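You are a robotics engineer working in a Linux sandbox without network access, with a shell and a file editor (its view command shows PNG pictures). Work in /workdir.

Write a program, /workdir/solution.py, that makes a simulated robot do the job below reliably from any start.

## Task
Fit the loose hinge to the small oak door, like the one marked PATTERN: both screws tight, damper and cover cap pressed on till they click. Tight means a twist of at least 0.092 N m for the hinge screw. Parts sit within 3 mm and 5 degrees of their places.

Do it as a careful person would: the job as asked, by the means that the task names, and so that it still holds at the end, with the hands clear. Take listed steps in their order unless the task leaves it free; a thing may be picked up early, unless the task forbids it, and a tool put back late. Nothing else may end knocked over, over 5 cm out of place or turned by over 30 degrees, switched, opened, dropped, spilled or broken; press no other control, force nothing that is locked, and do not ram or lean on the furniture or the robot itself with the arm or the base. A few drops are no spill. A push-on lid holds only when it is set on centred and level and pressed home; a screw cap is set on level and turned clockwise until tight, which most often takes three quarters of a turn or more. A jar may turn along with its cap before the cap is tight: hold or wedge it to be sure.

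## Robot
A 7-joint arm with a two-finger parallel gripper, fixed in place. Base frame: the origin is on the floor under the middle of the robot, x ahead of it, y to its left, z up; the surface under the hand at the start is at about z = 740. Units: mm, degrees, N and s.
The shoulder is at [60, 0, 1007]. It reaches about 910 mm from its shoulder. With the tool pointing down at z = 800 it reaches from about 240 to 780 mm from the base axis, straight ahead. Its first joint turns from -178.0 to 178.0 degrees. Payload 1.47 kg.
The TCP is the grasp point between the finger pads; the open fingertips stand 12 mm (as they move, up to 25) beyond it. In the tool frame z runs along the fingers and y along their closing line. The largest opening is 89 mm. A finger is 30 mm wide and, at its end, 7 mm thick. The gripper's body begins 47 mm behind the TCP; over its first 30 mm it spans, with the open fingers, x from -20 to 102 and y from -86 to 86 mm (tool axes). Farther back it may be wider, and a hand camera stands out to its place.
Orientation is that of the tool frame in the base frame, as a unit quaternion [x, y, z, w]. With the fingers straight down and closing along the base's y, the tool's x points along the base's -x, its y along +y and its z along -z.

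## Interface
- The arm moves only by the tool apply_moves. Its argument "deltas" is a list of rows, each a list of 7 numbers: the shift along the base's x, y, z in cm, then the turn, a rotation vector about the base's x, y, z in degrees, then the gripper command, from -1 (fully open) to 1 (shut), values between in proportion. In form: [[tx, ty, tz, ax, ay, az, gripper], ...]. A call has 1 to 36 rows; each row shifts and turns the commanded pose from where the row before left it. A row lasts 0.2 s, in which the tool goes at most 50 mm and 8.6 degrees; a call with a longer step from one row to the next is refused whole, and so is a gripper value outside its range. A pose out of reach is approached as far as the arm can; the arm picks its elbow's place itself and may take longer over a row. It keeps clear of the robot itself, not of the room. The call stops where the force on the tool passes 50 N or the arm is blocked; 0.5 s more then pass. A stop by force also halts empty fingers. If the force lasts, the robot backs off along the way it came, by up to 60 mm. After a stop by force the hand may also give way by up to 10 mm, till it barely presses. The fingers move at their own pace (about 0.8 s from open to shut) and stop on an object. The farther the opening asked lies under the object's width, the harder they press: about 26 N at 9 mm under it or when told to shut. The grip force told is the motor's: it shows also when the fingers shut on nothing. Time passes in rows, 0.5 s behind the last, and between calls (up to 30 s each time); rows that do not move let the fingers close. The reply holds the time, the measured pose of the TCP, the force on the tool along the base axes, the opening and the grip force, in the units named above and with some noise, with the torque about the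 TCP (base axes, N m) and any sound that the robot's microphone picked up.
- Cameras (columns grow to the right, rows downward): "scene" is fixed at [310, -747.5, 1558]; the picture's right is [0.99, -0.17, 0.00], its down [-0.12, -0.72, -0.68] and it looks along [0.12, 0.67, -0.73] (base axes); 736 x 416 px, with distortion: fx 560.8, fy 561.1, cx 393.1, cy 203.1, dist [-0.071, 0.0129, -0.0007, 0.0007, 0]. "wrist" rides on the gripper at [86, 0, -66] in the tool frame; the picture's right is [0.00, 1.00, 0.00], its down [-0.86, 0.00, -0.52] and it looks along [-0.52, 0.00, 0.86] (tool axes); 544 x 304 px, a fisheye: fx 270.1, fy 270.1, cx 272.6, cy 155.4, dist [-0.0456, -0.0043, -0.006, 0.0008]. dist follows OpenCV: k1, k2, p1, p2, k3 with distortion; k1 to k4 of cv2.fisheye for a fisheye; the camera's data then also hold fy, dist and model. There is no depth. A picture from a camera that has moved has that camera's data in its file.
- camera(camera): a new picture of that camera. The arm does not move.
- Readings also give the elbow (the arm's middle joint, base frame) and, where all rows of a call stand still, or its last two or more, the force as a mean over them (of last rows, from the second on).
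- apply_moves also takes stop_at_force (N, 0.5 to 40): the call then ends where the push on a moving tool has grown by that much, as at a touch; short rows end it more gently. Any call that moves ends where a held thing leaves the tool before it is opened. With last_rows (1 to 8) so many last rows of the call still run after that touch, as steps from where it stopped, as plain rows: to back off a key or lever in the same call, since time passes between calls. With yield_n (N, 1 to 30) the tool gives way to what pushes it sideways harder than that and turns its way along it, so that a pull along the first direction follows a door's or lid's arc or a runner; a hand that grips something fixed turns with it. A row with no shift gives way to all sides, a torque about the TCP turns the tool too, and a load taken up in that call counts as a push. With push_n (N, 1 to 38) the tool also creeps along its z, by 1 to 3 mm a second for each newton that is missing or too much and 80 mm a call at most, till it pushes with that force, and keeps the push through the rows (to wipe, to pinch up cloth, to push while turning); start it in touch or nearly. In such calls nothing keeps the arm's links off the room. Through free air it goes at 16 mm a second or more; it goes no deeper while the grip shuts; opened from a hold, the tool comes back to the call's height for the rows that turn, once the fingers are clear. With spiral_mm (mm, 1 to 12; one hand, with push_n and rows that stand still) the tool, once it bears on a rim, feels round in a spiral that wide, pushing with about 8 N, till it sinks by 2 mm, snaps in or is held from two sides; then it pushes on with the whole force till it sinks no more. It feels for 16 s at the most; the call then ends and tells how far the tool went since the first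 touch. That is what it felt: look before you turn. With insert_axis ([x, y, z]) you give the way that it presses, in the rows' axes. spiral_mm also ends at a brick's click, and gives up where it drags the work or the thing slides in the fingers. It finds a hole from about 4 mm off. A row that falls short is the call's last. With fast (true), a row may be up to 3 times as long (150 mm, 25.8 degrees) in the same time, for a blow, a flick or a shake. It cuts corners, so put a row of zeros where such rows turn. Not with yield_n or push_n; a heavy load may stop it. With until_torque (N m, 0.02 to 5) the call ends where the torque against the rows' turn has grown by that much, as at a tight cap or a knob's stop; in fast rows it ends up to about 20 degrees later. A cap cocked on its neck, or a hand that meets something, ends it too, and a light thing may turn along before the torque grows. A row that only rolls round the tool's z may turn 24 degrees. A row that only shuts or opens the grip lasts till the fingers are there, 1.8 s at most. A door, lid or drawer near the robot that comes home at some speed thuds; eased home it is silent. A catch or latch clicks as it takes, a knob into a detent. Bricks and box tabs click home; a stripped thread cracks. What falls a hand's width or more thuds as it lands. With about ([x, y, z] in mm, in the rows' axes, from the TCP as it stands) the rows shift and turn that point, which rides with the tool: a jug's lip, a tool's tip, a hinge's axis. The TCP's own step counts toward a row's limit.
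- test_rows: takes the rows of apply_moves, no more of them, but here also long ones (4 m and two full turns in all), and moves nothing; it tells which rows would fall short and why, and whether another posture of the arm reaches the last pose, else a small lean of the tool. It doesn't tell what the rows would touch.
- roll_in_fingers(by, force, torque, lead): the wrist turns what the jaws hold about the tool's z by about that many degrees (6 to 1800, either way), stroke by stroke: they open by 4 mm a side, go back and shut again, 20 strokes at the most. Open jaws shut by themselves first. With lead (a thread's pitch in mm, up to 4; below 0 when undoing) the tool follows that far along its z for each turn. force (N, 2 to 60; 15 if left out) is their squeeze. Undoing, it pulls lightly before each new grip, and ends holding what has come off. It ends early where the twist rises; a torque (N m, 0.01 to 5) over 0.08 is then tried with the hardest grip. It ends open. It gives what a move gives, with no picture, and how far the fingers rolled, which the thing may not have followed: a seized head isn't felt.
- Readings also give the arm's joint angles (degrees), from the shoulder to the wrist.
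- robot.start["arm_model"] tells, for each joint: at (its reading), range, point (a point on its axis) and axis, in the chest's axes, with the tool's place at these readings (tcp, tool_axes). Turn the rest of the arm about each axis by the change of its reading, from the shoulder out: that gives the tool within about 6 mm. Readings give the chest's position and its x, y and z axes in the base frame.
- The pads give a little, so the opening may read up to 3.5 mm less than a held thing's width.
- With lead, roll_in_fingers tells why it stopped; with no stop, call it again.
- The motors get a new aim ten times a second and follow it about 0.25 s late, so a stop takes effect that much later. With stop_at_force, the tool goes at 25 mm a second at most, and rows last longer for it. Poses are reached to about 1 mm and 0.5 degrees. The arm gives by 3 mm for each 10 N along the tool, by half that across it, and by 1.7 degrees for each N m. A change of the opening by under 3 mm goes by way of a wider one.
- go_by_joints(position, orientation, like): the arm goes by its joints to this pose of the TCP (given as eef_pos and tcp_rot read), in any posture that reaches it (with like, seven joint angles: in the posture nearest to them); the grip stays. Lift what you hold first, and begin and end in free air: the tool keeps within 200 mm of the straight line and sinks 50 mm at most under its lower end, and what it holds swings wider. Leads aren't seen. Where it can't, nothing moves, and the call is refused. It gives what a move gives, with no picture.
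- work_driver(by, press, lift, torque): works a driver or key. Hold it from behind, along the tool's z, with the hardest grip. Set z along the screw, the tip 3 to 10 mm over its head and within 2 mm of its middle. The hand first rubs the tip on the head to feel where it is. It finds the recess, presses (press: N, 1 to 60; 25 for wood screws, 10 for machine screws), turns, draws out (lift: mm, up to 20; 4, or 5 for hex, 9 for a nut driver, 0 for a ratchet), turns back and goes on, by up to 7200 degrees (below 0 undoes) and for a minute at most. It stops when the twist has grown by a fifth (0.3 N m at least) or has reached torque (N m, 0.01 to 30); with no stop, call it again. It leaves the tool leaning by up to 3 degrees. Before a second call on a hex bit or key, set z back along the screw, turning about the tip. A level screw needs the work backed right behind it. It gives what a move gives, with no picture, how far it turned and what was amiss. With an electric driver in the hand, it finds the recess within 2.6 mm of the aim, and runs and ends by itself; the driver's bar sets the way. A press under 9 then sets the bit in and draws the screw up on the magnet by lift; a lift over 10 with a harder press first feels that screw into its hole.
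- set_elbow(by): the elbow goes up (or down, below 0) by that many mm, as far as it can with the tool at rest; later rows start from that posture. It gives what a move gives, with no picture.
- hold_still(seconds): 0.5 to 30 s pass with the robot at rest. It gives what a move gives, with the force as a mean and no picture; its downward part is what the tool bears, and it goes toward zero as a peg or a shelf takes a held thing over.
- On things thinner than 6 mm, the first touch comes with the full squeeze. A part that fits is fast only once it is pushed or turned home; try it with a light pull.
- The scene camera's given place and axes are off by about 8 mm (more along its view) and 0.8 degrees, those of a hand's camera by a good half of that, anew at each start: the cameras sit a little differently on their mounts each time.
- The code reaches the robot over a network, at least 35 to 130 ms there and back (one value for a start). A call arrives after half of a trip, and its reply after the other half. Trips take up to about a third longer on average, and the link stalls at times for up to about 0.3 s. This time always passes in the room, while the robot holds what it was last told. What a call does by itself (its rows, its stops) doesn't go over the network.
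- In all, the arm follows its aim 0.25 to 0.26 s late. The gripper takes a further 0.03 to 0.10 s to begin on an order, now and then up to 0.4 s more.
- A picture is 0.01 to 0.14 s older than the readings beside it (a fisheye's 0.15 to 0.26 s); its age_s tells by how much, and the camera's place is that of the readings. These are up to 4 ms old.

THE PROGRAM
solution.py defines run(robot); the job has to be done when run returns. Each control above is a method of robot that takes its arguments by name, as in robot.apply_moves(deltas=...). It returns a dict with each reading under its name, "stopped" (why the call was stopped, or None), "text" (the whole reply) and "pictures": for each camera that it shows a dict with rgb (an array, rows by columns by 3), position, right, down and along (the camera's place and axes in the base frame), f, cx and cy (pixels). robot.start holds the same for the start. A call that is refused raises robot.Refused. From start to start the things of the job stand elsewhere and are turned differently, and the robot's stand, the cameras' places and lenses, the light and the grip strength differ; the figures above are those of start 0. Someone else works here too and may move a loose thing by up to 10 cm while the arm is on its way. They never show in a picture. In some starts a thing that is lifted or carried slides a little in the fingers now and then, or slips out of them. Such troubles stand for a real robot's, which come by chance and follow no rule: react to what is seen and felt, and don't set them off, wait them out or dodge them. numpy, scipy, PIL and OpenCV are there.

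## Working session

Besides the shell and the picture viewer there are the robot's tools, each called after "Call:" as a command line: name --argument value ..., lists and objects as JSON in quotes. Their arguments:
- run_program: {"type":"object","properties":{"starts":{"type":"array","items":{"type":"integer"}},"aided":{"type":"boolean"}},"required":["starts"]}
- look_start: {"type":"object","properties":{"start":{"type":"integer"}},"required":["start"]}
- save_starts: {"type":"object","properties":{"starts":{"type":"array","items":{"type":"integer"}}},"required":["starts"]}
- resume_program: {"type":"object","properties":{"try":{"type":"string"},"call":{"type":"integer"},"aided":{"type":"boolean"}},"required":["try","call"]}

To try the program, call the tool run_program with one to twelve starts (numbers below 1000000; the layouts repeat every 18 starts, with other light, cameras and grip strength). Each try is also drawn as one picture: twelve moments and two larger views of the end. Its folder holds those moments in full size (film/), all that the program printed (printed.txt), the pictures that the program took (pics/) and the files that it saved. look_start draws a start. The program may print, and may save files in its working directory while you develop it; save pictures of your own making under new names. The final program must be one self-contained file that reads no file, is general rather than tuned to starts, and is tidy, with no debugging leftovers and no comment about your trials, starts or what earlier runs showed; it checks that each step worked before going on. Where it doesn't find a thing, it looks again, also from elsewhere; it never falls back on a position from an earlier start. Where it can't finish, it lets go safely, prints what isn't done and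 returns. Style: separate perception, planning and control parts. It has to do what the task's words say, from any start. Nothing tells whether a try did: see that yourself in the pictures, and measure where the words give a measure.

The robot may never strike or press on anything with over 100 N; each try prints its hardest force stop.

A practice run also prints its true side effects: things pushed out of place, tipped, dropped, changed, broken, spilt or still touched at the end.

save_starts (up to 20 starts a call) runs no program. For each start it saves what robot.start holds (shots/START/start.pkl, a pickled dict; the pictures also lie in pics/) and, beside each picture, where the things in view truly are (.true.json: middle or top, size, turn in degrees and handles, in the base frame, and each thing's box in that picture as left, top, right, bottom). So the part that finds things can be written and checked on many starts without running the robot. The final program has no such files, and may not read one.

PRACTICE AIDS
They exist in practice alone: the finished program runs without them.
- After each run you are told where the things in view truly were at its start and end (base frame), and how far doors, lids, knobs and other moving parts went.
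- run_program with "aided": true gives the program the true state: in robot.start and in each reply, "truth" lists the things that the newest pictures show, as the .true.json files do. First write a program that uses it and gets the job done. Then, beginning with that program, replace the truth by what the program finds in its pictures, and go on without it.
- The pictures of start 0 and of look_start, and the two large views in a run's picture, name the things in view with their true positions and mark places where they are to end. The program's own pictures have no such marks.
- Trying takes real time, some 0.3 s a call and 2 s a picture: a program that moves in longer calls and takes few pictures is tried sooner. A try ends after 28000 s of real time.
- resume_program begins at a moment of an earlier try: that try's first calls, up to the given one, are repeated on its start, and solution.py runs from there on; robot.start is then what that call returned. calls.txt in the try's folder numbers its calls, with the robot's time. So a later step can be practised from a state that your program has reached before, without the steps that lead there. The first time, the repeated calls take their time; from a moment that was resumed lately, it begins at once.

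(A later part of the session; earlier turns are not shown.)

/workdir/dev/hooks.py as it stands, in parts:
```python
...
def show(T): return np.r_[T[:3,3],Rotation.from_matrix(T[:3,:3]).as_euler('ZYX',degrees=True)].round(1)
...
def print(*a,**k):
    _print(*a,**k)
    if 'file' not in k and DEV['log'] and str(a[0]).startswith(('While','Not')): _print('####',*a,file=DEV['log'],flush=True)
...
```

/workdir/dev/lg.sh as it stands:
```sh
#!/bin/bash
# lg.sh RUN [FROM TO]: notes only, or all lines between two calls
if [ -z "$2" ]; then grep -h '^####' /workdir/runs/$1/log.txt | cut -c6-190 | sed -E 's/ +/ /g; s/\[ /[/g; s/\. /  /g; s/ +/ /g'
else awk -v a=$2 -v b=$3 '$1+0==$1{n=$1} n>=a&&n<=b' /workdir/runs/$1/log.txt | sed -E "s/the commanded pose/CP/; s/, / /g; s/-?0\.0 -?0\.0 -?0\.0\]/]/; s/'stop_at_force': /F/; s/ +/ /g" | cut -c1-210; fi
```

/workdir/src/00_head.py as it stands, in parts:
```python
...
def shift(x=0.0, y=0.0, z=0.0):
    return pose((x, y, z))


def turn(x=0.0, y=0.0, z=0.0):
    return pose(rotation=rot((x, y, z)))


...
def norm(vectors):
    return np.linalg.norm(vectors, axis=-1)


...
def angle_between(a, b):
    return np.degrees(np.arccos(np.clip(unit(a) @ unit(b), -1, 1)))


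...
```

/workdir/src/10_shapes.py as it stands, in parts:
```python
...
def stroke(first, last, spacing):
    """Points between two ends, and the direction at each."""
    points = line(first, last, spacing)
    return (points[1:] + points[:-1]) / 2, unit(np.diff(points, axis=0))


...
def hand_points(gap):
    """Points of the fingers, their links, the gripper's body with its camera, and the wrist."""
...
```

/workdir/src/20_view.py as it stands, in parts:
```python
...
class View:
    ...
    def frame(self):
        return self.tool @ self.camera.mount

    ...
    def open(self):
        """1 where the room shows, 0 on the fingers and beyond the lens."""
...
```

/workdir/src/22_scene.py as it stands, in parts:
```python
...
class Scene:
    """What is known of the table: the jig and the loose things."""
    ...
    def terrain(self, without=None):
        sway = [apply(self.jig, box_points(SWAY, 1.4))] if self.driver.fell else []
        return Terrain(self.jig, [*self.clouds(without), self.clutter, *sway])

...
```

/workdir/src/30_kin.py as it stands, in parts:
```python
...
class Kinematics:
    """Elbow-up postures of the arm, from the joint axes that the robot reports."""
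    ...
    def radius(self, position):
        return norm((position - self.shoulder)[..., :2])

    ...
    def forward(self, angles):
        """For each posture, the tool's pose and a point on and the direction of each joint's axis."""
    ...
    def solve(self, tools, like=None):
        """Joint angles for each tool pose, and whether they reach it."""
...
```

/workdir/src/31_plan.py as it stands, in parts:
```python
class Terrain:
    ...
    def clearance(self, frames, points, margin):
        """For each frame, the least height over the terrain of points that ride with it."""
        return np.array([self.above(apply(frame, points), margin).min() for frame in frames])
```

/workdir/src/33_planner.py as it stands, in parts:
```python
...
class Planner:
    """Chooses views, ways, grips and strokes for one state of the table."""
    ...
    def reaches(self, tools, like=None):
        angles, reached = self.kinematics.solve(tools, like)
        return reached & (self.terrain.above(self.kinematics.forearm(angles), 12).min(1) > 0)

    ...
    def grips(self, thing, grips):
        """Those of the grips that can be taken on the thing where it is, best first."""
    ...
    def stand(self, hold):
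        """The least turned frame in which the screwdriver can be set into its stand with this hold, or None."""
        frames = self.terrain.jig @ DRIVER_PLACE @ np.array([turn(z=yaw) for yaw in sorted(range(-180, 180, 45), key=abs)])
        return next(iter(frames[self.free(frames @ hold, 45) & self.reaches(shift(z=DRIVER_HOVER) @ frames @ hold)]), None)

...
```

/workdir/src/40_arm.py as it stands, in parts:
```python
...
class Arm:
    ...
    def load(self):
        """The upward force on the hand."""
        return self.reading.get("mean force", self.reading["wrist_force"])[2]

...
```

```bash
cd /workdir && cat dev/all.py; cat dev/chk.py; ls runs/050_start57 | head -50; dev/lg.sh 050_start57 | head -80
```

```text
import glob
for _f in sorted(glob.glob('/workdir/src/[0-9]*.py'))+['/workdir/dev/hooks.py']: exec(compile(open(_f).read(),_f,'exec'))
import glob,dis,builtins,re,ast
src=''.join(open(f).read() for f in sorted(glob.glob('/workdir/src/*.py')))
g={};code=compile(src,'all','exec');exec(code,g)
def walk(c):
    yield c
    for k in c.co_consts:
        if hasattr(k,'co_code'): yield from walk(k)
print('undefined',{i.argval for c in walk(code) for i in dis.get_instructions(c) if i.opname=='LOAD_GLOBAL' and i.argval not in g and not hasattr(builtins,i.argval)})
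names=[n.name for n in ast.walk(ast.parse(src)) if isinstance(n,(ast.FunctionDef,ast.ClassDef))]+[k for k in g if k.isupper()]
print('unused',[n for n in set(names) if len(re.findall(r'\b'+n+r'\b',src))<2])
print('lines',src.count('\n'),'longest',max(map(len,src.split('\n'))))
exec(open('/workdir/dev/all.py').read(),{})
cal.pkl
calls.txt
film
film.png
log.txt
pics
pics.pkl
printed.txt
solution.py
state_1869.pkl
state_280.pkl
state_665.pkl
[280] == tighten the screws clock 574.2 real 253
[291] examine screwdriver at [36 -130 93.] 1.65 [20.7 -0.9 -0.2] mid [34.7 -130 93 ] true [34.7 -130.2 93.2] yaw 0 tilt 1
[291] grip screwdriver (array([0 , 7.1, 137.1, -90 , -45 , 0 ]), 27, 18, 70)
[297] shows screwdriver True 0.76 mid [34.7 -130 93 ] true [34.7 -130.2 93.2] yaw 0 tilt 1
[305] shows screwdriver True 0.46 mid [7.3 23.1 134.9] true [7.8 22.8 135.2] yaw 59 tilt 0
[307] lower screwdriver 3.3 [0.14 -0.28] 
[311] lower screwdriver 2.3 [-0.08 -1.03] 
[315] lower screwdriver 1.8 [0.16 -0.84] 
[319] lower screwdriver 1.6 [-0.01 -0.38] 
[323] lower screwdriver 7.9 [1.16 0.38] 
[325] lower screwdriver 7.5 [-0.34 -0.26] 
[328] lower screwdriver 5.1 [0.8 1.01] 
[332] lower screwdriver 7.5 [-0.16 0.84] 
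[335] lower screwdriver 6.4 [-0.59 -0.04] 
[339] hold screwdriver change [0.5 -4.6 -6.1 0 -0 -2 ] mid [7.4 90.9 135.3] true [5.8 90.8 136.2] yaw 58 tilt 1
[343] lower screwdriver 2.7 [-0.23 0.62] 
[347] lower screwdriver 2.7 [-0.71 -0.15] 
[351] lower screwdriver 2.8 [-0.05 -0.41] 
[355] lower screwdriver 3.3 [-0.01 -0.59] 
[359] lower screwdriver 5.3 [0.4 -1.51] 
[363] lower screwdriver 4.6 [0.57 -1.2 ] 
[365] tight
[369] shows screwdriver True 0.85 mid [4.9 -24.3 135 ] true [3.7 -24.2 131.2] yaw 55 tilt 0
[371] lower screwdriver 8.4 [0.63 -1.22] 
[373] lower screwdriver 8.3 [1 -0.67] 
[376] lower screwdriver 8.1 [0.76 -1.36] 
[379] lower screwdriver 8.3 [0.3 -0.08] 
[382] lower screwdriver 9.0 [-0.17 -0.79] 
[386] hold screwdriver change [0 -1.3 -8.8 0 -0 -1 ] mid [6.3 93.1 133.6] true [5.8 92.8 134.2] yaw 55 tilt 1
[390] lower screwdriver 3.3 [0.64 -1.11] 
[394] lower screwdriver 2.6 [0.05 -0.85] 
[398] lower screwdriver 6.1 [0.57 0.24] 
[402] lower screwdriver 4.9 [0.8 -0.33] 
[406] lower screwdriver 4.4 [0.18 -0.82] 
[410] lower screwdriver 4.2 [0.38 -0.8 ] 
[414] lower screwdriver 3.6 [0.35 -0.9 ] 
[418] lower screwdriver 10.7 [0.79 -0.45] 
[420] lower screwdriver 10.5 [1.07 -0.66] 
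[422] lower screwdriver 10.6 [0.23 0.75] 
[424] lower screwdriver 10.6 [-0.68 -0.77] 
[426] lower screwdriver 10.6 [1.37 0.7 ] 
[428] lower screwdriver 10.6 [-0.95 0.68] 
[430] lower screwdriver 10.6 [0.14 -1.13] 
[432] lower screwdriver 10.6 [0.45 1.43] 
[434] lower screwdriver 10.4 [-1.73 -0.73] 
[436] lower screwdriver 10.5 [1.23 -0.83] 
[438] lower screwdriver 10.6 [-1.37 1.89] 
[440] lower screwdriver 10.4 [-0.59 -1.77] 
[442] lower screwdriver 10.7 [-1.25 1.71] 
[444] lower screwdriver 10.5 [-0.15 -1.55] 
[446] lower screwdriver 10.5 [-0.36 1.27] 
[448] lower screwdriver 10.1 [0.09 -2.66] 
[450] lower screwdriver 10.2 [-0.61 2.33] 
[452] lower screwdriver 10.2 [0.21 -2.62] 
[454] lower screwdriver 10.1 [-0.36 -0.12] 
[457] lower screwdriver 10.1 [0.41 -2.68] 
[459] lower screwdriver 10.0 [-0.27 0.94] 
[461] lower screwdriver 10.1 [0.5 -3.25] 
[463] lower screwdriver 9.8 [-0.51 1.47] 
[465] lower screwdriver 9.7 [-0.18 -2.07] 
[468] lower screwdriver 9.9 [-1.01 2.07] 
[472] hold screwdriver change [-0.4 7.1 -9.4 0 0 3 ] mid [5.2 91.7 133.2] true [-1.2 92.8 133.2] yaw 57 tilt 7
[476] lower screwdriver -2.8 [-0.19 -0.59] 
[478] lower screwdriver -2.6 [-0.81 -1.03] 
[481] lower screwdriver -2.7 [-0.12 -1.92] 
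[484] lower screwdriver -2.7 [0.41 -0.68] 
[487] lower screwdriver -2.8 [-0.24 -0.17] 
[490] lower screwdriver -2.7 [-0.26 -0.02] 
[493] lower screwdriver -2.6 [-0.33 -0.16] 
[496] lower screwdriver -2.7 [-0.07 0.09] 
[499] lower screwdriver -2.5 [0.02 -1.02] 
[502] lower screwdriver -2.6 [0.41 0.58] 
[505] lower screwdriver -2.5 [0.31 -0.26] 
[508] lower screwdriver -2.7 [0.2 0.49] 
[511] lower screwdriver -2.7 [-0.07 -0.44] 
[514] lower screwdriver -2.9 [-0.2 -0.25] 
[517] lower screwdriver -2.7 [-0.69 -0.54] 
[520] lower screwdriver -2.6 [-0.26 0.2 ] 
[523] lower screwdriver -2.8 [0.25 1 ] 
[526] lower screwdriver -2.8 [-0.48 -0.41] 
```

```bash
cd /workdir && dev/lg.sh 050_start57 | sed -n 80,175p; cat dev/hooks.py | head -150
```

```text
[526] lower screwdriver -2.8 [-0.48 -0.41] 
[529] lower screwdriver -2.7 [-0.49 -0.25] 
[532] lower screwdriver -2.7 [-1.06 -0.68] 
[535] lower screwdriver -2.7 [-0.8 -0.46] 
[538] lower screwdriver -2.6 [-0.6 -0.58] 
[541] lower screwdriver -2.7 [-0.49 -0.16] 
[544] lower screwdriver -2.6 [-0.77 -0.6 ] 
[547] lower screwdriver -2.6 [-0.12 0.17] 
[550] lower screwdriver -2.6 [-0.59 -0.03] 
[553] lower screwdriver -2.6 [-0.31 0.11] 
[556] lower screwdriver -2.8 [0.51 0.09] 
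[559] lower screwdriver -2.7 [-0.49 1.58] 
[562] lower screwdriver -2.7 [0.1 -0.45] 
[565] lower screwdriver -1.0 [-0.22 -0.1 ] 
[569] lower screwdriver 2.6 [-1.14 1.22] 
[573] lower screwdriver 2.8 [-1.54 -0.14] 
[577] lower screwdriver 3.0 [-0.36 0.07] 
[581] lower screwdriver 3.0 [-1.56 0.09] 
[585] lower screwdriver 3.1 [0.03 0.14] 
[589] lower screwdriver 3.4 [-0.74 0.55] 
[593] lower screwdriver 7.2 [-1.22 0.84] 
[597] lower screwdriver 5.4 [0.07 -0.13] 
[601] lower screwdriver 7.0 [-0.69 -0.7 ] 
[605] lower screwdriver 5.4 [-0.55 -0.26] 
[609] lower screwdriver 8.0 [-1.46 -0.56] 
[612] lower screwdriver 7.5 [-1.94 -0.15] 
[615] lower screwdriver 6.0 [0.05 0.83] 
[619] lower screwdriver 7.2 [-1.29 -0.32] 
[623] lower screwdriver 5.1 [-0.18 -0.26] 
While trying to tighten the screws: the screwdriver does not go into place.
[630] shows screwdriver True 0.45 mid [34.2 -129.3 160.8] true [34.7 -128.2 151.2] yaw 0 tilt 2
[632] lower screwdriver 9.6 [0.09 -0.27] 
[646] examine screwdriver at [35 -130 103.] 1.66 [21.7 -0.8 -1.6] mid [34.2 -128.7 93 ] true [34.7 -128.2 93.2] yaw -1 tilt 2
[646] grip screwdriver (array([0 , 6.4, 137.7, -90 , -40 , 0 ]), 27, 18, 65)
[652] shows screwdriver True 1.02 mid [34.2 -128.7 93 ] true [34.7 -128.2 93.2] yaw -1 tilt 2
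[661] shows screwdriver True 0.79 mid [4.8 -24.4 133.6] true [4.7 -24.2 134.2] yaw 55 tilt 0
[663] lower screwdriver 1.0 [0.07 -0.41] 
[665] tight
[665] == put the screwdriver back clock 1470.5 real 839
[680] examine screwdriver at [-263 147 14.] 1.66 [106.4 89.4 -180 ] mid [-263.5 146.7 14.1] true [-263.2 147.9 13.2] yaw 17 tilt 90
[680] grip screwdriver (array([-17.8, 0 , 136.2, -0 , -50 , -0 ]), 27, 18, -38)
[684] shows screwdriver True 0.74 mid [-263.5 146.7 14.1] true [-263.2 147.9 13.2] yaw 17 tilt 90
While trying to put the screwdriver back: it slipped out of the fingers.
[704] examine screwdriver at [36 -129 65.] none true [-210.3 -211.2 13.2] yaw -137 tilt 90
[718] cands screwdriver 1.42 [-211 -211 14.] 1.37 [-211 -211 14.] 1.06 [-208 -209 17.] 0.76 [-205 -207 36.]
[729] examine screwdriver at [-211 -211 14.] 1.57 [133.1 89.2 -180 ] mid [-210.2 -211.2 13.6] true [-210.3 -211.2 13.2] yaw -137 tilt 90
[729] grip screwdriver None
[729] grip screwdriver (array([-21.6, 0 , 57.4, 180 , -48 , 180 ]), 6, 12, -43)
[733] shows screwdriver True 0.81 mid [-210.2 -211.2 13.6] true [-210.3 -211.2 13.2] yaw -137 tilt 90
[739] shows screwdriver True 0.53 mid [-261.3 43.9 83.7] true [-261.2 43.9 81.2] yaw -48 tilt 96
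[741] lower screwdriver -3.9 [4 -0.31] 
[753] examine screwdriver at [-261 45 10.] 1.59 [-136.7 89.2 180 ] mid [-259.2 45.6 14.1] true [-259.2 44.8 13.2] yaw -47 tilt 90
[753] grip screwdriver (array([-18.2, -0 , 134.5, 180 , 60 , -0 ]), 27, 18, -68)
[758] shows screwdriver True 1.04 mid [-259.2 45.6 14.1] true [-259.2 44.8 13.2] yaw -47 tilt 90
While trying to put the screwdriver back: it slipped out of the fingers.
[776] examine screwdriver at [-180 -40 5.] 1.59 [-152.7 89.6 180 ] mid [-221.1 -1.4 14 ] true [-221.3 -2.2 13.2] yaw -63 tilt 90
[776] grip screwdriver (array([-18.2, -0 , 149.5, 180 , 60 , -0 ]), 27, 18, -68)
[780] shows screwdriver True 1.15 mid [-221.1 -1.4 14 ] true [-221.3 -2.2 13.2] yaw -63 tilt 90
While trying to put the screwdriver back: it slipped out of the fingers.
[800] examine screwdriver at [-63 -99 5.] none true [-379.3 -325.1 13.2] yaw -150 tilt 90
[812] cands screwdriver 0.79 [-245 -164 132.] 0.77 [-250 -182 119.] 0.77 [-215 -55 186.] 0.69 [-205 -125 191.]
[821] examine screwdriver at [-245 -164 132.] none true [-379.3 -325.1 13.2] yaw -150 tilt 90
[830] examine screwdriver at [-250 -182 119.] none true [-379.3 -325.1 13.2] yaw -150 tilt 90
[860] cands screwdriver 0.94 [-320 -284 89.] 0.73 [-304 -250 94.] 0.70 [-382 -328 2.] 0.68 [-275 -239 148.]
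[871] examine screwdriver at [-320 -284 89.] 1.32 [-59.6 89.6 0 ] mid [-378.6 -325.7 14 ] true [-379.3 -325.1 13.2] yaw -150 tilt 90
[871] grip screwdriver None
[871] grip screwdriver None
[871] grip screwdriver None
While trying to put the screwdriver back: the screwdriver cannot be gripped where it is.
[882] examine screwdriver at [-379 -326 14.] 0.48 [118.4 64.7 0 ] mid [-311.4 -329.4 183.9] true [-379.3 -325.1 13.2] yaw -150 tilt 90
[894] cands screwdriver 1.38 [-379 -326 14.] 0.56 [-347 -212 181.] 0.53 [-250 -179 196.] 0.46 [-370 -317 30.]
[903] examine screwdriver at [-379 -325 14.] 1.40 [120.1 89.6 -180 ] mid [-379.1 -325.5 13.7] true [-379.3 -325.1 13.2] yaw -150 tilt 90
[903] grip screwdriver None
[903] grip screwdriver None
[903] grip screwdriver None
While trying to put the screwdriver back: the screwdriver cannot be gripped where it is.
[914] examine screwdriver at [-379 -326 14.] 0.53 [116.7 65 0 ] mid [-315.5 -322.9 188 ] true [-379.3 -325.1 13.2] yaw -150 tilt 90
[926] cands screwdriver 1.42 [-379 -326 14.] 0.61 [-348 -212 180.] 0.52 [-247 -182 200.] 0.50 [-373 -319 26.]
[935] examine screwdriver at [-379 -326 14.] 0.56 [116.3 65 0 ] mid [-315.5 -323.5 188.1] true [-379.3 -325.1 13.2] yaw -150 tilt 90
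[944] examine screwdriver at [-347 -212 180.] none true [-379.3 -325.1 13.2] yaw -150 tilt 90
[974] cands screwdriver 1.08 [-379 -325 14.] 0.86 [-368 -322 21.] 0.79 [-346 -406 16.] 0.73 [-345 -405 16.]
[983] examine screwdriver at [-379 -325 14.] 0.54 [116.4 65 0 ] mid [-316.5 -323.2 188.6] true [-379.3 -325.1 13.2] yaw -150 tilt 90
[992] examine screwdriver at [-368 -322 21.] 0.84 [90.1 89.9 0 ] mid [-342.6 -338.6 168.7] true [-379.3 -325.1 13.2] yaw -150 tilt 90
[1001] examine screwdriver at [-346 -406 16.] 1.22 [-58.8 89.1 0 ] mid [-377.9 -324.9 15.4] true [-379.3 -325.1 13.2] yaw -150 tilt 90
[1001] grip screwdriver None
[1001] grip screwdriver None
[1001] grip screwdriver None
While trying to put the screwdriver back: the screwdriver cannot be gripped where it is.
[1012] examine screwdriver at [-378 -325 15.] 0.52 [115.1 65.4 0 ] mid [-315.7 -324.1 189 ] true [-379.3 -325.1 13.2] yaw -150 tilt 90
[1024] cands screwdriver 1.42 [-379 -326 14.] 0.56 [-345 -211 182.] 0.49 [-371 -317 28.] 0.47 [-274 -196 164.]
[1033] examine screwdriver at [-379 -326 14.] 0.48 [118 65 0.] mid [-311.6 -329 184 ] true [-379.3 -325.1 13.2] yaw -150 tilt 90
[1042] examine screwdriver at [-345 -211 182.] none true [-379.3 -325.1 13.2] yaw -150 tilt 90
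[1072] cands screwdriver 1.00 [-383 -329 11.] 0.86 [-374 -322 16.] 0.78 [-345 -404 14.] 0.68 [-365 -318 31.]
[1081] examine screwdriver at [-383 -329 11.] 0.49 [95.6 87.7 -180 ] mid [-345.9 -236.2 210.5] true [-379.3 -325.1 13.2] yaw -150 tilt 90
[1090] examine screwdriver at [-374 -323 16.] 0.85 [90.3 89.9 0 ] mid [-346.9 -338.4 164.4] true [-379.3 -325.1 13.2] yaw -150 tilt 90
[1099] examine screwdriver at [-345 -404 14.] 0.83 [-55.9 79.2 0 ] mid [-375.3 -321.6 28 ] true [-379.3 -325.1 13.2] yaw -150 tilt 90
# development hooks, exec'd after the sources
import warnings;warnings.filterwarnings("ignore",message="Gimbal")
import pickle,time,os,traceback
np.set_printoptions(precision=2,suppress=True,linewidth=200)
DEV=dict(call=0,pics=[],truth={},worker=None,job=None,log=None,t0=time.time(),last=None,verbose=False)
def show(T): return np.r_[T[:3,3],Rotation.from_matrix(T[:3,:3]).as_euler('ZYX',degrees=True)].round(1)
def inj(T): return show(inverse(DEV['worker'].scene.jig)@T)
def say(*a):
    if DEV['verbose']: print('[%d]'%DEV['call'],*a)
    if DEV['log']: print('####','[%d]'%DEV['call'],*a,file=DEV['log'],flush=True)
class Spy:
    def __init__(s,robot): s._r=robot;DEV['log']=open('log.txt','w');s.start=dict(robot.start);s.Refused=robot.Refused
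    def __getattr__(s,name):
        def call(**k):
            try: r=getattr(s._r,name)(**k)
            except s.Refused as e: say('REFUSED',name,e);raise
            DEV['call']+=1;w=DEV['worker']
            if name=='camera':
                p=dict(r['pictures'][k['camera']]);p['truth']=r.get('truth');p['read']=DEV['last'];p['call']=DEV['call']
                p['tag']=[f.name for f in traceback.extract_stack()[-7:-2]]
                if w and w.held: p['held']=w.held.shape.name;p['hold']=w.hold
                if w and w.scene: p['frames']=[t.frame for t in w.scene.parts+[w.scene.driver]]
                DEV['pics'].append(p)
            elif 'eef_pos' in r:
                DEV['last']={a:b for a,b in r.items() if a not in('pictures','truth')}
                T=pose(r['eef_pos'],Rotation.from_quat(r['tcp_rot']).as_matrix());T=inverse(w.scene.jig)@T if w and w.scene else T
                d=np.array(k.get('deltas',[[0]*7]));ex=[l[:110] for l in r['text'].split('\n') if l.startswith(('heard','stopped','out of'))]
                txt=' '.join(map(str,(DEV['call'],r['clock'],name[:5],len(d),(d[:,:6].sum(0)*[10,10,10,1,1,1]).round(1).tolist(),{a:b for a,b in k.items() if a not in('deltas','position','orientation','like')} or '','->',T[:3,3].round(1).tolist(),'hd %.0f'%heading_of(T),'F',r.get('mean force',r['wrist_force']),'Mz',r['torque'][2],'gap',r['finger_gap'],'q',np.round(r['joint angles']).astype(int).tolist(),[e.replace("the force on the tool changed by as much as was asked; the commanded pose now lies on the","force") for e in ex] or '')))
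                print(txt,file=DEV['log'],flush=True)
                if DEV['verbose']>1: print(txt)
            return r
        return call
def true(name,near=None):
    key={'hinge':'loose','screw':'hinge screw','screwdriver':'driver'}.get(name,name)
    for p in DEV['pics'][::-1][:3]:
        ts=[t for t in p['truth'] or [] if key in t['name']]
        if ts:
            t=min(ts,key=lambda t:norm(t['centre']-near)) if near is not None else ts[0];J=DEV['worker'].scene.jig
            return 'true %s yaw %.0f tilt %s'%(apply(inverse(J),t['centre']).round(1),wrap(t['yaw']-show(J)[3]),t['tilt'])
    return ''
def after(cls,name,fn):
    old=getattr(cls,name) if isinstance(cls,type) else cls[name]
    def new(*a,**k):
        r=old(*a,**k);fn(r,*a,**k);return r
    setattr(cls,name,new) if isinstance(cls,type) else cls.__setitem__(name,new)
def mid(shape,fr): return apply(inverse(DEV['worker'].scene.jig)@fr,shape.middle).round(1)
after(Scene,'candidates',lambda r,s,t,v,n,p=None:say('examine',t.shape.name,'at',apply(inverse(s.jig),p).round(),*(('%.2f'%r[0][0],inj(r[0][1])[3:],'mid',mid(t.shape,r[0][1])) if r else ('none',)),true(t.shape.name,p)) if p is not None else n>3 and say('cands',t.shape.name,*['%.2f %s'%(e,mid(t.shape,f).round()) for e,f in r[:4]]))
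after(globals(),'shows',lambda r,v,sh,f:say('shows',sh.name,r,'%.2f'%edge_scores(sh,level_shifts(1,.5)@f,v,.3).max(),'mid',mid(sh,f),true(sh.name,f[:3,3])))
after(Job,'bites',lambda r,j:say('bites',r))
after(Job,'feel_head',lambda r,j,s,*a:say('proud %.1f'%j.proud[s]))
after(Job,'finger_stroke',lambda r,*a:say('finger pitch %.0f stroke %.0f'%(angle_between(r[0][:3,2],-Z),np.ptp(r[1]))))
after(Job,'drive',lambda r,*a:say('tight'))
after(Worker,'choose',lambda g,w,t,*a,**k:say('grip',t.shape.name,g and (show(g.hold@turn(x=180)),g.width,g.spare,round(g.cost))))
after(Worker,'lower',lambda h,w,fr,*a,**k:say('lower',w.held.shape.name,'%.1f'%h,(inverse(fr)@w.arm.tool@inverse(w.hold))[:2,3],w.arm.reading.get('heard','')))
after(globals(),'fit_hold',lambda r,sh,h,v,*a:say('hold',sh.name,'change',show(h@inverse(r)),'mid',mid(sh,v.tool@inverse(r)),true(sh.name,v.tool[:3,3])))
def checkpoint(tag):
    w,j=DEV['worker'],DEV['job'];s=w.scene
    if DEV['pics'] and DEV['pics'][-1]['call']==DEV['call']: w.arm.move(w.arm.aim,rest=1)
    things=s.parts+[s.driver]
    pickle.dump(dict(jig=s.jig,cam=vars(w.arm.camera),frames=[t.frame for t in things],kin=vars(w.kinematics),aim=w.arm.aim,opening=w.arm.opening,hold=w.hold,held=things.index(w.held) if w.held else None,
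        proud={things.index(k):v for k,v in j.proud.items()} if j else {},fast=[things.index(k) for k in j.fast] if j else []),open('state_%d.pkl'%DEV['call'],'wb'))
    say('==',tag,'clock',w.arm.reading['clock'],'real %.0f'%(time.time()-DEV['t0']))
def restore(robot,run,call):
    st=pickle.load(open(f'/workdir/runs/{run}/state_{call}.pkl','rb'));spy=Spy(robot);spy.start['arm_model']=pickle.load(open('/workdir/shots/0/start.pkl','rb'))['arm_model']
    w=DEV['worker']=Worker(spy);vars(w.kinematics).update(st['kin']);vars(w.arm.camera).update(st['cam']);w.scene=Scene(st['jig']);things=w.scene.parts+[w.scene.driver]
    for t,f in zip(things,st['frames']): t.frame=f
    w.arm.aim,w.arm.opening,w.hold=st['aim'],st['opening'],st['hold'];w.held=None if st['held'] is None else things[st['held']];DEV['call']=call
    j=DEV['job']=Job(w);j.proud={things[k]:v for k,v in st['proud'].items()};j.fast={things[k] for k in st.get('fast',[])};return w,j
def dump():
    w=DEV['worker'];pickle.dump(DEV['pics'],open('pics.pkl','wb'))
    if w.scene: pickle.dump((w.scene.jig,w.arm.camera.mount,w.arm.camera.tint),open('cal.pkl','wb'))

after(Worker,'__init__',lambda r,w,*a:DEV.update(worker=w))
after(Job,'__init__',lambda r,j,*a:DEV.update(job=j))
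_persist,_run=persist,run
def persist(w,name,*a):
    if w.scene: checkpoint(name)
    return _persist(w,name,*a)
_print=print
def print(*a,**k):
    _print(*a,**k)
    if 'file' not in k and DEV['log'] and str(a[0]).startswith(('While','Not')): _print('####',*a,file=DEV['log'],flush=True)
def run(robot):
    try: _run(Spy(robot))
    except Exception: traceback.print_exc(file=__import__('sys').stdout,limit=-4)
    say('real %.0f'%(time.time()-DEV['t0']));dump()
```

```bash
cd /workdir && cat > dev/t40.py <<'E'
exec(open('/workdir/dev/all.py').read())
st=pickle.load(open('runs/050_start57/state_665.pkl','rb'))
k=Kinematics.__new__(Kinematics);vars(k).update(st['kin'])
s=Scene(st['jig']);things=s.parts+[s.driver]
for t,f in zip(things,st['frames']): t.frame=f
P=Planner(k,s.terrain(s.driver));hold=st['hold']
print(show(s.jig),show(hold), k.radius((s.jig@DRIVER_PLACE)[:3,3]))
frames = s.jig @ DRIVER_PLACE @ np.array([turn(z=yaw) for yaw in range(-180, 180, 45)])
print(P.terrain.clearance(frames@hold,hand_points(45),1.5))
for h in (0,20,40,55,66):
    print(h,k.solve(shift(z=h)@frames@hold)[1],P.reaches(shift(z=h)@frames@hold))
a,_=k.solve(shift(z=66)@frames@hold)
print(a.round());print(norm(k.forward(a)[1][:,4]-k.shoulder), norm(k.points[3] - k.shoulder) + norm(k.points[4] - k.points[3]))
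a,_=k.solve(frames@hold)
print(a.round());print(norm(k.forward(a)[1][:,4]-k.shoulder))
print(k.limits)
E
python3 dev/t40.py; dev/lg.sh 050_start57 665 700
```

```text
[674.8 404.3 739.8  90.    0.    0. ] [  0.    7.  138.  -90.  -40.2 180. ] 864.9310474978595
[ 56.22 -27.13  56.22  56.22  56.22  56.22  56.22  56.22]
0 [False False False False  True False False False] [False False False False  True False False False]
20 [False False False False False False False False] [False False False False False False False False]
40 [False False False False False False False False] [False False False False False False False False]
55 [False False False False False False False False] [False False False False False False False False]
66 [False False False False False False False False] [False False False False False False False False]
[[  28.   69.    3.   20.    2.  113. -169.]
 [  40.   70.  -11.   20.   -9.  107.  141.]
 [  45.   73.  -20.   20.  -15.   88.  101.]
 [  43.   74.  -22.   20.  -13.   65.   64.]
 [  32.   68.   -1.   30.   -8.   42.   13.]
 [  21.   74.   19.   20.   10.   57.  -48.]
 [  16.   73.   22.   20.   15.   80.  -88.]
 [  19.   71.   15.   20.   12.  102. -126.]]
[648.6  648.6  648.6  648.6  647.49 648.6  648.6  648.6 ] 648.8080412588779
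[[  28.   73.    3.   20.    2.  109. -169.]
 [  39.   74.  -11.   20.   -9.  104.  143.]
 [  45.   77.  -20.   20.  -14.   85.  104.]
 [  43.   79.  -23.   20.  -12.   61.   67.]
 [  32.   70.   -2.   39.   -9.   32.   15.]
 [  21.   79.   20.   20.    9.   52.  -51.]
 [  16.   78.   22.   20.   15.   77.  -91.]
 [  19.   75.   15.   20.   12.   98. -128.]]
[648.6 648.6 648.6 648.6 642.5 648.6 648.6 648.6]
[[-169.  169.]
 [-110.  112.]
 [-169.  169.]
 [   3.  175.]
 [-169.  169.]
 [ -89.  172.]
 [-169.  169.]]
665 1470.5 apply 4 [0.0 0.0 14.0 ] -> [-1.3 -22.1 186.1] hd -18 F [0.3 0.1 -1.3] Mz 0.01 gap 26.6 q [0 48 39 78 5 33 -54] 
#### [665] tight
#### [665] == put the screwdriver back clock 1470.5 real 839
666 1475.2 apply 19 [-122.1 -246.5 -112.7 -63.6 61.4 -35.9] -> [-247.4 100.7 72.8] hd -73 F [-0.5 -0.2 -1.4] Mz -0.03 gap 26.6 q [13 66 9 41 -7 113 3] 
667 1479.5 apply 29 [0.3 -0.6 -79.8 0.0 -0.2 -0.1] {F4} -> [-248.7 100.3 29.0] hd -73 F [-1.7 1.0 1.5] Mz 0.0 gap 26.6 q [14 70 9 42 -7 109 3] ['stopped in row 19: force r']
668 1480.5 apply 1 [0.0 0.0 0.0 ] -> [-248.8 100.6 29.0] hd -73 F [-0.1 -0.18 0.06] Mz -0.01 gap 36.6 q [13 68 9 45 -7 107 3] 
669 1481.6 apply 3 [0.0 0.0 32.0 ] -> [-248.0 99.9 60.5] hd -73 F [0.0 0.5 -0.4] Mz 0.01 gap 36.6 q [13 66 9 43 -7 111 3] 
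670 1482.7 apply 1 [0.0 0.0 25.0 ] -> [-247.0 99.4 86.7] hd -73 F [0.2 -0.6 0.1] Mz 0.0 gap 36.6 q [14 65 9 41 -7 114 3] 
671 1484.5 go_by 1 [0 0 0 0 0 0] -> [-272.1 81.3 171.7] hd -112 F [-0.9 0.3 -0.4] Mz 0.01 gap 36.6 q [15 23 0 94 -2 70 37] 
672 1485.8 apply 1 [0.0 0.0 0.0 ] -> [-271.7 81.2 171.6] hd -112 F [0.1 -0.03 0.08] Mz 0.01 gap 88.3 q [15 24 0 94 -2 70 37] 
673 1486.6 apply 1 [0.0 0.0 0.0 ] -> [-271.7 81.2 171.7] hd -112 F [0.45 0.06 -0.07] Mz -0.04 gap 88.3 q [15 24 0 94 -2 70 37] 
675 1489.5 go_by 1 [0 0 0 0 0 0] -> [-234.8 162.9 122.9] hd 9 F [0.4 -1.4 -0.7] Mz -0.02 gap 88.3 q [18 8 4 128 -10 40 -69] 
676 1490.2 apply 1 [0.0 0.0 0.0 ] -> [-235.3 163.0 123.6] hd 8 F [0.05 0.16 0.25] Mz 0.03 gap 88.3 q [18 7 4 128 -10 40 -69] 
678 1492.4 go_by 1 [0 0 0 0 0 0] -> [-274.7 185.8 180.4] hd -73 F [-0.4 -0.2 -0.1] Mz -0.01 gap 88.3 q [16 -15 1 154 1 9 -1] 
679 1493.1 apply 1 [0.0 0.0 0.0 ] -> [-274.5 185.6 180.4] hd -73 F [-0.01 -0.07 0.14] Mz -0.02 gap 88.3 q [16 -15 1 154 1 10 -1] 
#### [680] examine screwdriver at [-263. 147. 14.] 1.66 [ 106.4 89.4 -180. ] mid [-263.5 146.7 14.1] true [-263.2 147.9 13.2] yaw 17 tilt 90
#### [680] grip screwdriver (array([-17.8 0. 136.2 -0. -50. -0. ]) 27 18 -38)
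681 1506.1 apply 1 [0.0 0.0 0.0 ] -> [-274.5 185.6 180.4] hd -73 F [-0.04 0.05 0.03] Mz 0.02 gap 45.0 q [16 -15 1 154 1 10 -1] 
682 1509.1 go_by 1 [0 0 0 0 0 0] -> [-249.6 99.7 63.1] hd -73 F [0.1 -0.4 0.2] Mz -0.02 gap 45.0 q [16 68 1 40 0 113 0] 
683 1509.8 apply 1 [0.0 0.0 0.0 ] -> [-249.4 99.3 63.0] hd -73 F [0.23 0.16 -0.41] Mz -0.02 gap 45.0 q [17 68 1 39 0 113 0] 
#### [684] shows screwdriver True 0.74 mid [-263.5 146.7 14.1] true [-263.2 147.9 13.2] yaw 17 tilt 90
685 1512.1 apply 8 [0.0 0.0 -29.0 ] {F6} -> [-249.2 99.2 34.8] hd -73 F [0.5 -0.3 -0.3] Mz 0.03 gap 45.0 q [17 70 1 40 -1 110 0] 
686 1514.8 apply 11 [-0.0 -0.2 -6.2 0.1 -0.0 -0.1] {F3} -> [-249.4 99.2 28.2] hd -73 F [1.5 0.3 0.7] Mz 0.02 gap 45.0 q [17 71 1 40 -1 110 0] 
687 1516.0 apply 1 [0.0 0.0 0.0 ] -> [-249.1 99.8 29.1] hd -73 F [0.52 -0.41 1.57] Mz 0.0 gap 26.8 q [16 70 1 42 0 109 0] 
688 1517.1 apply 3 [0.0 0.0 12.0 ] -> [-250.1 99.9 39.4] hd -73 F [0.0 -0.4 -0.6] Mz 0.02 gap 26.8 q [16 68 1 42 0 110 0] 
689 1522.3 apply 23 [215.0 279.2 169.5 25.7 -86.4 14.5] -> [30.3 -115.0 208.0] hd -68 F [-0.4 -0.7 0.3] Mz 0.0 gap 0.0 q [34 55 -5 60 -14 15 22] ['heard: thud thud']
#### While trying to put the screwdriver back: it slipped out of the fingers.
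690 1523.1 apply 3 [0.0 0.0 0.0 ] -> [30.1 -115.0 208.0] hd -68 F [-0.81 -0.07 0.57] Mz 0.01 gap 0.0 q [34 55 -5 60 -14 15 22] ['stopped in row 1: the held thing left the tool; CP is now the measured one']
691 1524.0 apply 1 [0.0 0.0 0.0 ] -> [30.1 -115.0 207.9] hd -68 F [0.02 -0.24 0.04] Mz 0.03 gap 8.1 q [34 55 -5 60 -14 15 22] 
692 1525.0 apply 2 [0.0 0.0 15.0 ] -> [29.5 -115.8 222.5] hd -68 F [0.4 -0.1 -0.2] Mz 0.0 gap 8.1 q [34 54 -5 60 -13 17 21] 
693 1526.1 apply 2 [0.0 0.0 75.0 ] -> [28.7 -116.7 299.5] hd -68 F [-0.1 -0.5 -0.7] Mz -0.02 gap 8.1 q [33 52 -2 52 -12 27 18] 
694 1529.5 go_by 1 [0 0 0 0 0 0] -> [-3.6 4.3 297.5] hd 172 F [0.8 0.0 0.1] Mz -0.02 gap 8.1 q [44 48 -4 43 -28 77 143] 
695 1530.2 apply 1 [10.0 6.6 -29.1 ] -> [2.7 -5.2 273.0] hd 172 F [0.0 0.4 1.8] Mz 0.03 gap 8.1 q [44 52 -4 41 -28 75 144] 
696 1531.7 apply 1 [0.0 0.0 0.0 ] -> [3.1 -5.2 268.6] hd 172 F [0.0 -0.02 0.21] Mz 0.02 gap 89.0 q [44 52 -4 42 -27 75 144] 
697 1532.5 apply 1 [0.0 0.0 0.0 ] -> [3.1 -5.2 268.5] hd 172 F [-0.05 -0.41 0.04] Mz 0.02 gap 89.0 q [44 52 -4 42 -27 75 144] 
699 1535.7 go_by 1 [0 0 0 0 0 0] -> [-97.3 -91.9 260.7] hd -109 F [0.2 0.0 -0.3] Mz 0.01 gap 89.0 q [19 36 4 79 24 28 23] 
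700 1536.4 apply 1 [0.0 0.0 0.0 ] -> [-97.6 -92.1 261.1] hd -109 F [-0.22 -0.28 0.33] Mz -0.02 gap 89.0 q [19 36 4 79 24 28 23] 
```

```bash
cd /workdir && ls dev; ls runs | tr '\n' ' '; cat dev/ed.py
```

```text
__pycache__
all.py
base.py
chk.py
coarse.py
collect.py
e_drop.py
ed.py
frames.pkl
holds.pkl
hooks.py
lab.py
lg.sh
main.py
mk.sh
sfm.py
sq.sh
t20.py
t21.py
t22.py
t23.py
t24.py
t25.py
t26.py
t27.py
t28.py
t29.py
t30.py
t31.py
t32.py
t40.py
t8.py
002_start0 003_start16 004_start16 005_start16 006_start16 007_start16 008_start16 009_start16 010_start16 011_start16 012_start16 013_start16 014_start16 015_start16 016_start16 017_start13 017_start2 018_start10 018_start3 018_start4 019_start0 019_start1 019_start11 019_start12 019_start14 019_start15 019_start17 019_start5 019_start6 019_start7 019_start8 019_start9 020_start0 021_start0 022_start0 023_start0 024_start0 025_start1 025_start13 026_start1 026_start12 026_start7 027_start13 027_start15 027_start2 028_start10 028_start13 028_start15 028_start2 029_start0 029_start10 029_start11 029_start12 029_start2 029_start3 029_start4 029_start5 029_start6 029_start7 029_start8 029_start9 031_start1 031_start13 031_start14 031_start15 031_start16 031_start17 031_start2 031_start20 031_start3 031_start38 031_start4 031_start5 032_start1 032_start13 032_start14 032_start15 032_start16 032_start17 032_start2 032_start20 032_start3 032_start4 032_start5 033_start1 033_start3 033_start5 034_start18 034_start19 034_start21 034_start22 034_start23 034_start24 034_start25 034_start26 034_start27 034_start28 034_start29 034_start30 035_start22 035_start24 035_start29 036_start29 037_start29 038_start31 038_start32 038_start33 038_start34 038_start35 038_start36 038_start37 038_start39 038_start40 038_start41 038_start42 038_start56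 039_start35 040_start35 041_start56 042_start56 043_start43 043_start44 043_start45 043_start46 043_start47 043_start48 043_start49 043_start50 043_start51 043_start52 043_start53 043_start54 044_start55 044_start57 044_start58 044_start59 044_start60 044_start61 044_start62 044_start63 044_start64 044_start65 044_start66 044_start74 045_start64 046_start64 047_start64 048_start62 049_start59 050_start57 def sub(f,a,b):
    import glob
    f=glob.glob(f'/workdir/src/{f}_*.py')[0] if f.isdigit() else f
    s=open(f).read();assert s.count(a)==1,(f,s.count(a),a);open(f,'w').write(s.replace(a,b))
def between(f,a,b,new):
    "replace from the start of a up to the start of b (None: end of file)"
    import glob
    f=glob.glob(f'/workdir/src/{f}_*.py')[0] if f.isdigit() else f
    s=open(f).read();assert s.count(a)==1,(f,s.count(a),a);i=s.index(a);j=len(s) if b is None else s.index(b,i+1)
    open(f,'w').write(s[:i]+new+s[j:])
```

```bash
cd /workdir && cat > dev/t41.py <<'E'
exec(open('/workdir/dev/all.py').read())
import glob
seen={}
for r in sorted(glob.glob('runs/038_*')+glob.glob('runs/043_*')+glob.glob('runs/044_*')):
    n=int(r.split('start')[1])%18
    fs=sorted(glob.glob(r+'/state_*.pkl'),key=lambda f:int(f.split('_')[-1][:-4]))
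    if len(fs)>4: seen[n]=fs[3]
for n,f in sorted(seen.items()):
    st=pickle.load(open(f,'rb'))
    k=Kinematics.__new__(Kinematics);vars(k).update(st['kin'])
    s=Scene(st['jig']);things=s.parts+[s.driver]
    for t,fr in zip(things,st['frames']): t.frame=fr
    P=Planner(k,s.terrain(s.driver));holes=[s.jig@p for p in SCREW_PLACES]
    out=[]
    for extra in (lambda h:True, lambda h:P.stand(h) is not None, lambda h:P.stand(shift(z=20)@h) is not None and P.stand(h) is not None):
        g=next((g for g in P.grips(s.driver,GRIPS[DRIVER]) if all(len(P.stroke(h,g.hold,27))>14 for h in holes) and extra(g.hold)),None)
        if g:
            a=k.solve([s.driver.frame@g.hold, shift(z=66)@s.driver.frame@g.hold])[0]
            out.append((round(angle_between(g.hold[:3,2],-Z)),norm(k.forward(a)[1][:,4]-k.shoulder).round(),a[:,3].round(),a[:,5].round()))
        else: out.append(None)
    print(n,round(k.radius(s.driver.frame[:3,3])),*out)
E
python3 dev/t41.py
```

```text
0 737 (15, array([608., 622.]), array([64., 56.]), array([54., 63.])) (15, array([608., 622.]), array([64., 56.]), array([54., 63.])) (15, array([608., 622.]), array([64., 56.]), array([54., 63.]))
1 768 (20, array([616., 628.]), array([60., 52.]), array([49., 58.])) (20, array([616., 628.]), array([60., 52.]), array([49., 58.])) (20, array([616., 628.]), array([60., 52.]), array([49., 58.]))
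2 589 (0, array([528., 548.]), array([94., 88.]), array([59., 68.])) (0, array([528., 548.]), array([94., 88.]), array([59., 68.])) (0, array([528., 548.]), array([94., 88.]), array([59., 68.]))
3 865 (45, array([631., 635.]), array([50., 47.]), array([21., 28.])) (45, array([631., 635.]), array([50., 47.]), array([21., 28.])) (45, array([631., 635.]), array([50., 47.]), array([21., 28.]))
4 769 (20, array([621., 633.]), array([57., 48.]), array([51., 61.])) (20, array([621., 633.]), array([57., 48.]), array([51., 61.])) (20, array([621., 633.]), array([57., 48.]), array([51., 61.]))
5 719 (10, array([609., 624.]), array([63., 55.]), array([59., 69.])) (10, array([609., 624.]), array([63., 55.]), array([59., 69.])) (10, array([609., 624.]), array([63., 55.]), array([59., 69.]))
6 550 (0, array([490., 511.]), array([105.,  99.]), array([55., 65.])) (0, array([490., 511.]), array([105.,  99.]), array([55., 65.])) (0, array([490., 511.]), array([105.,  99.]), array([55., 65.]))
7 588 (0, array([527., 547.]), array([95., 88.]), array([59., 68.])) (0, array([527., 547.]), array([95., 88.]), array([59., 68.])) (0, array([527., 547.]), array([95., 88.]), array([59., 68.]))
8 779 (20, array([628., 640.]), array([52., 42.]), array([52., 63.])) (20, array([628., 640.]), array([52., 42.]), array([52., 63.])) (25, array([609., 620.]), array([64., 57.]), array([41., 50.]))
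9 707 (5, array([621., 637.]), array([57., 45.]), array([68., 79.])) (5, array([621., 637.]), array([57., 45.]), array([68., 79.])) (10, array([599., 614.]), array([68., 61.]), array([57., 67.]))
10 612 (0, array([550., 569.]), array([87., 81.]), array([61., 71.])) (0, array([550., 569.]), array([87., 81.]), array([61., 71.])) (0, array([550., 569.]), array([87., 81.]), array([61., 71.]))
11 708 (5, array([621., 637.]), array([56., 45.]), array([68., 79.])) (5, array([621., 637.]), array([56., 45.]), array([68., 79.])) (10, array([599., 615.]), array([68., 60.]), array([57., 67.]))
12 588 (0, array([527., 547.]), array([94., 88.]), array([59., 68.])) (0, array([527., 547.]), array([94., 88.]), array([59., 68.])) (0, array([527., 547.]), array([94., 88.]), array([59., 68.]))
13 737 (15, array([608., 622.]), array([64., 56.]), array([53., 63.])) (15, array([608., 622.]), array([64., 56.]), array([53., 63.])) (15, array([608., 622.]), array([64., 56.]), array([53., 63.]))
14 746 (15, array([616., 630.]), array([59., 50.]), array([55., 65.])) (15, array([616., 630.]), array([59., 50.]), array([55., 65.])) (15, array([616., 630.]), array([59., 50.]), array([55., 65.]))
15 819 (30, array([627., 636.]), array([53., 46.]), array([38., 48.])) (30, array([627., 636.]), array([53., 46.]), array([38., 48.])) (30, array([627., 636.]), array([53., 46.]), array([38., 48.]))
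16 552 (0, array([492., 513.]), array([105.,  99.]), array([55., 65.])) (0, array([492., 513.]), array([105.,  99.]), array([55., 65.])) (0, array([492., 513.]), array([105.,  99.]), array([55., 65.]))
17 611 (0, array([550., 569.]), array([87., 81.]), array([61., 71.])) (0, array([550., 569.]), array([87., 81.]), array([61., 71.])) (0, array([550., 569.]), array([87., 81.]), array([61., 71.]))
```

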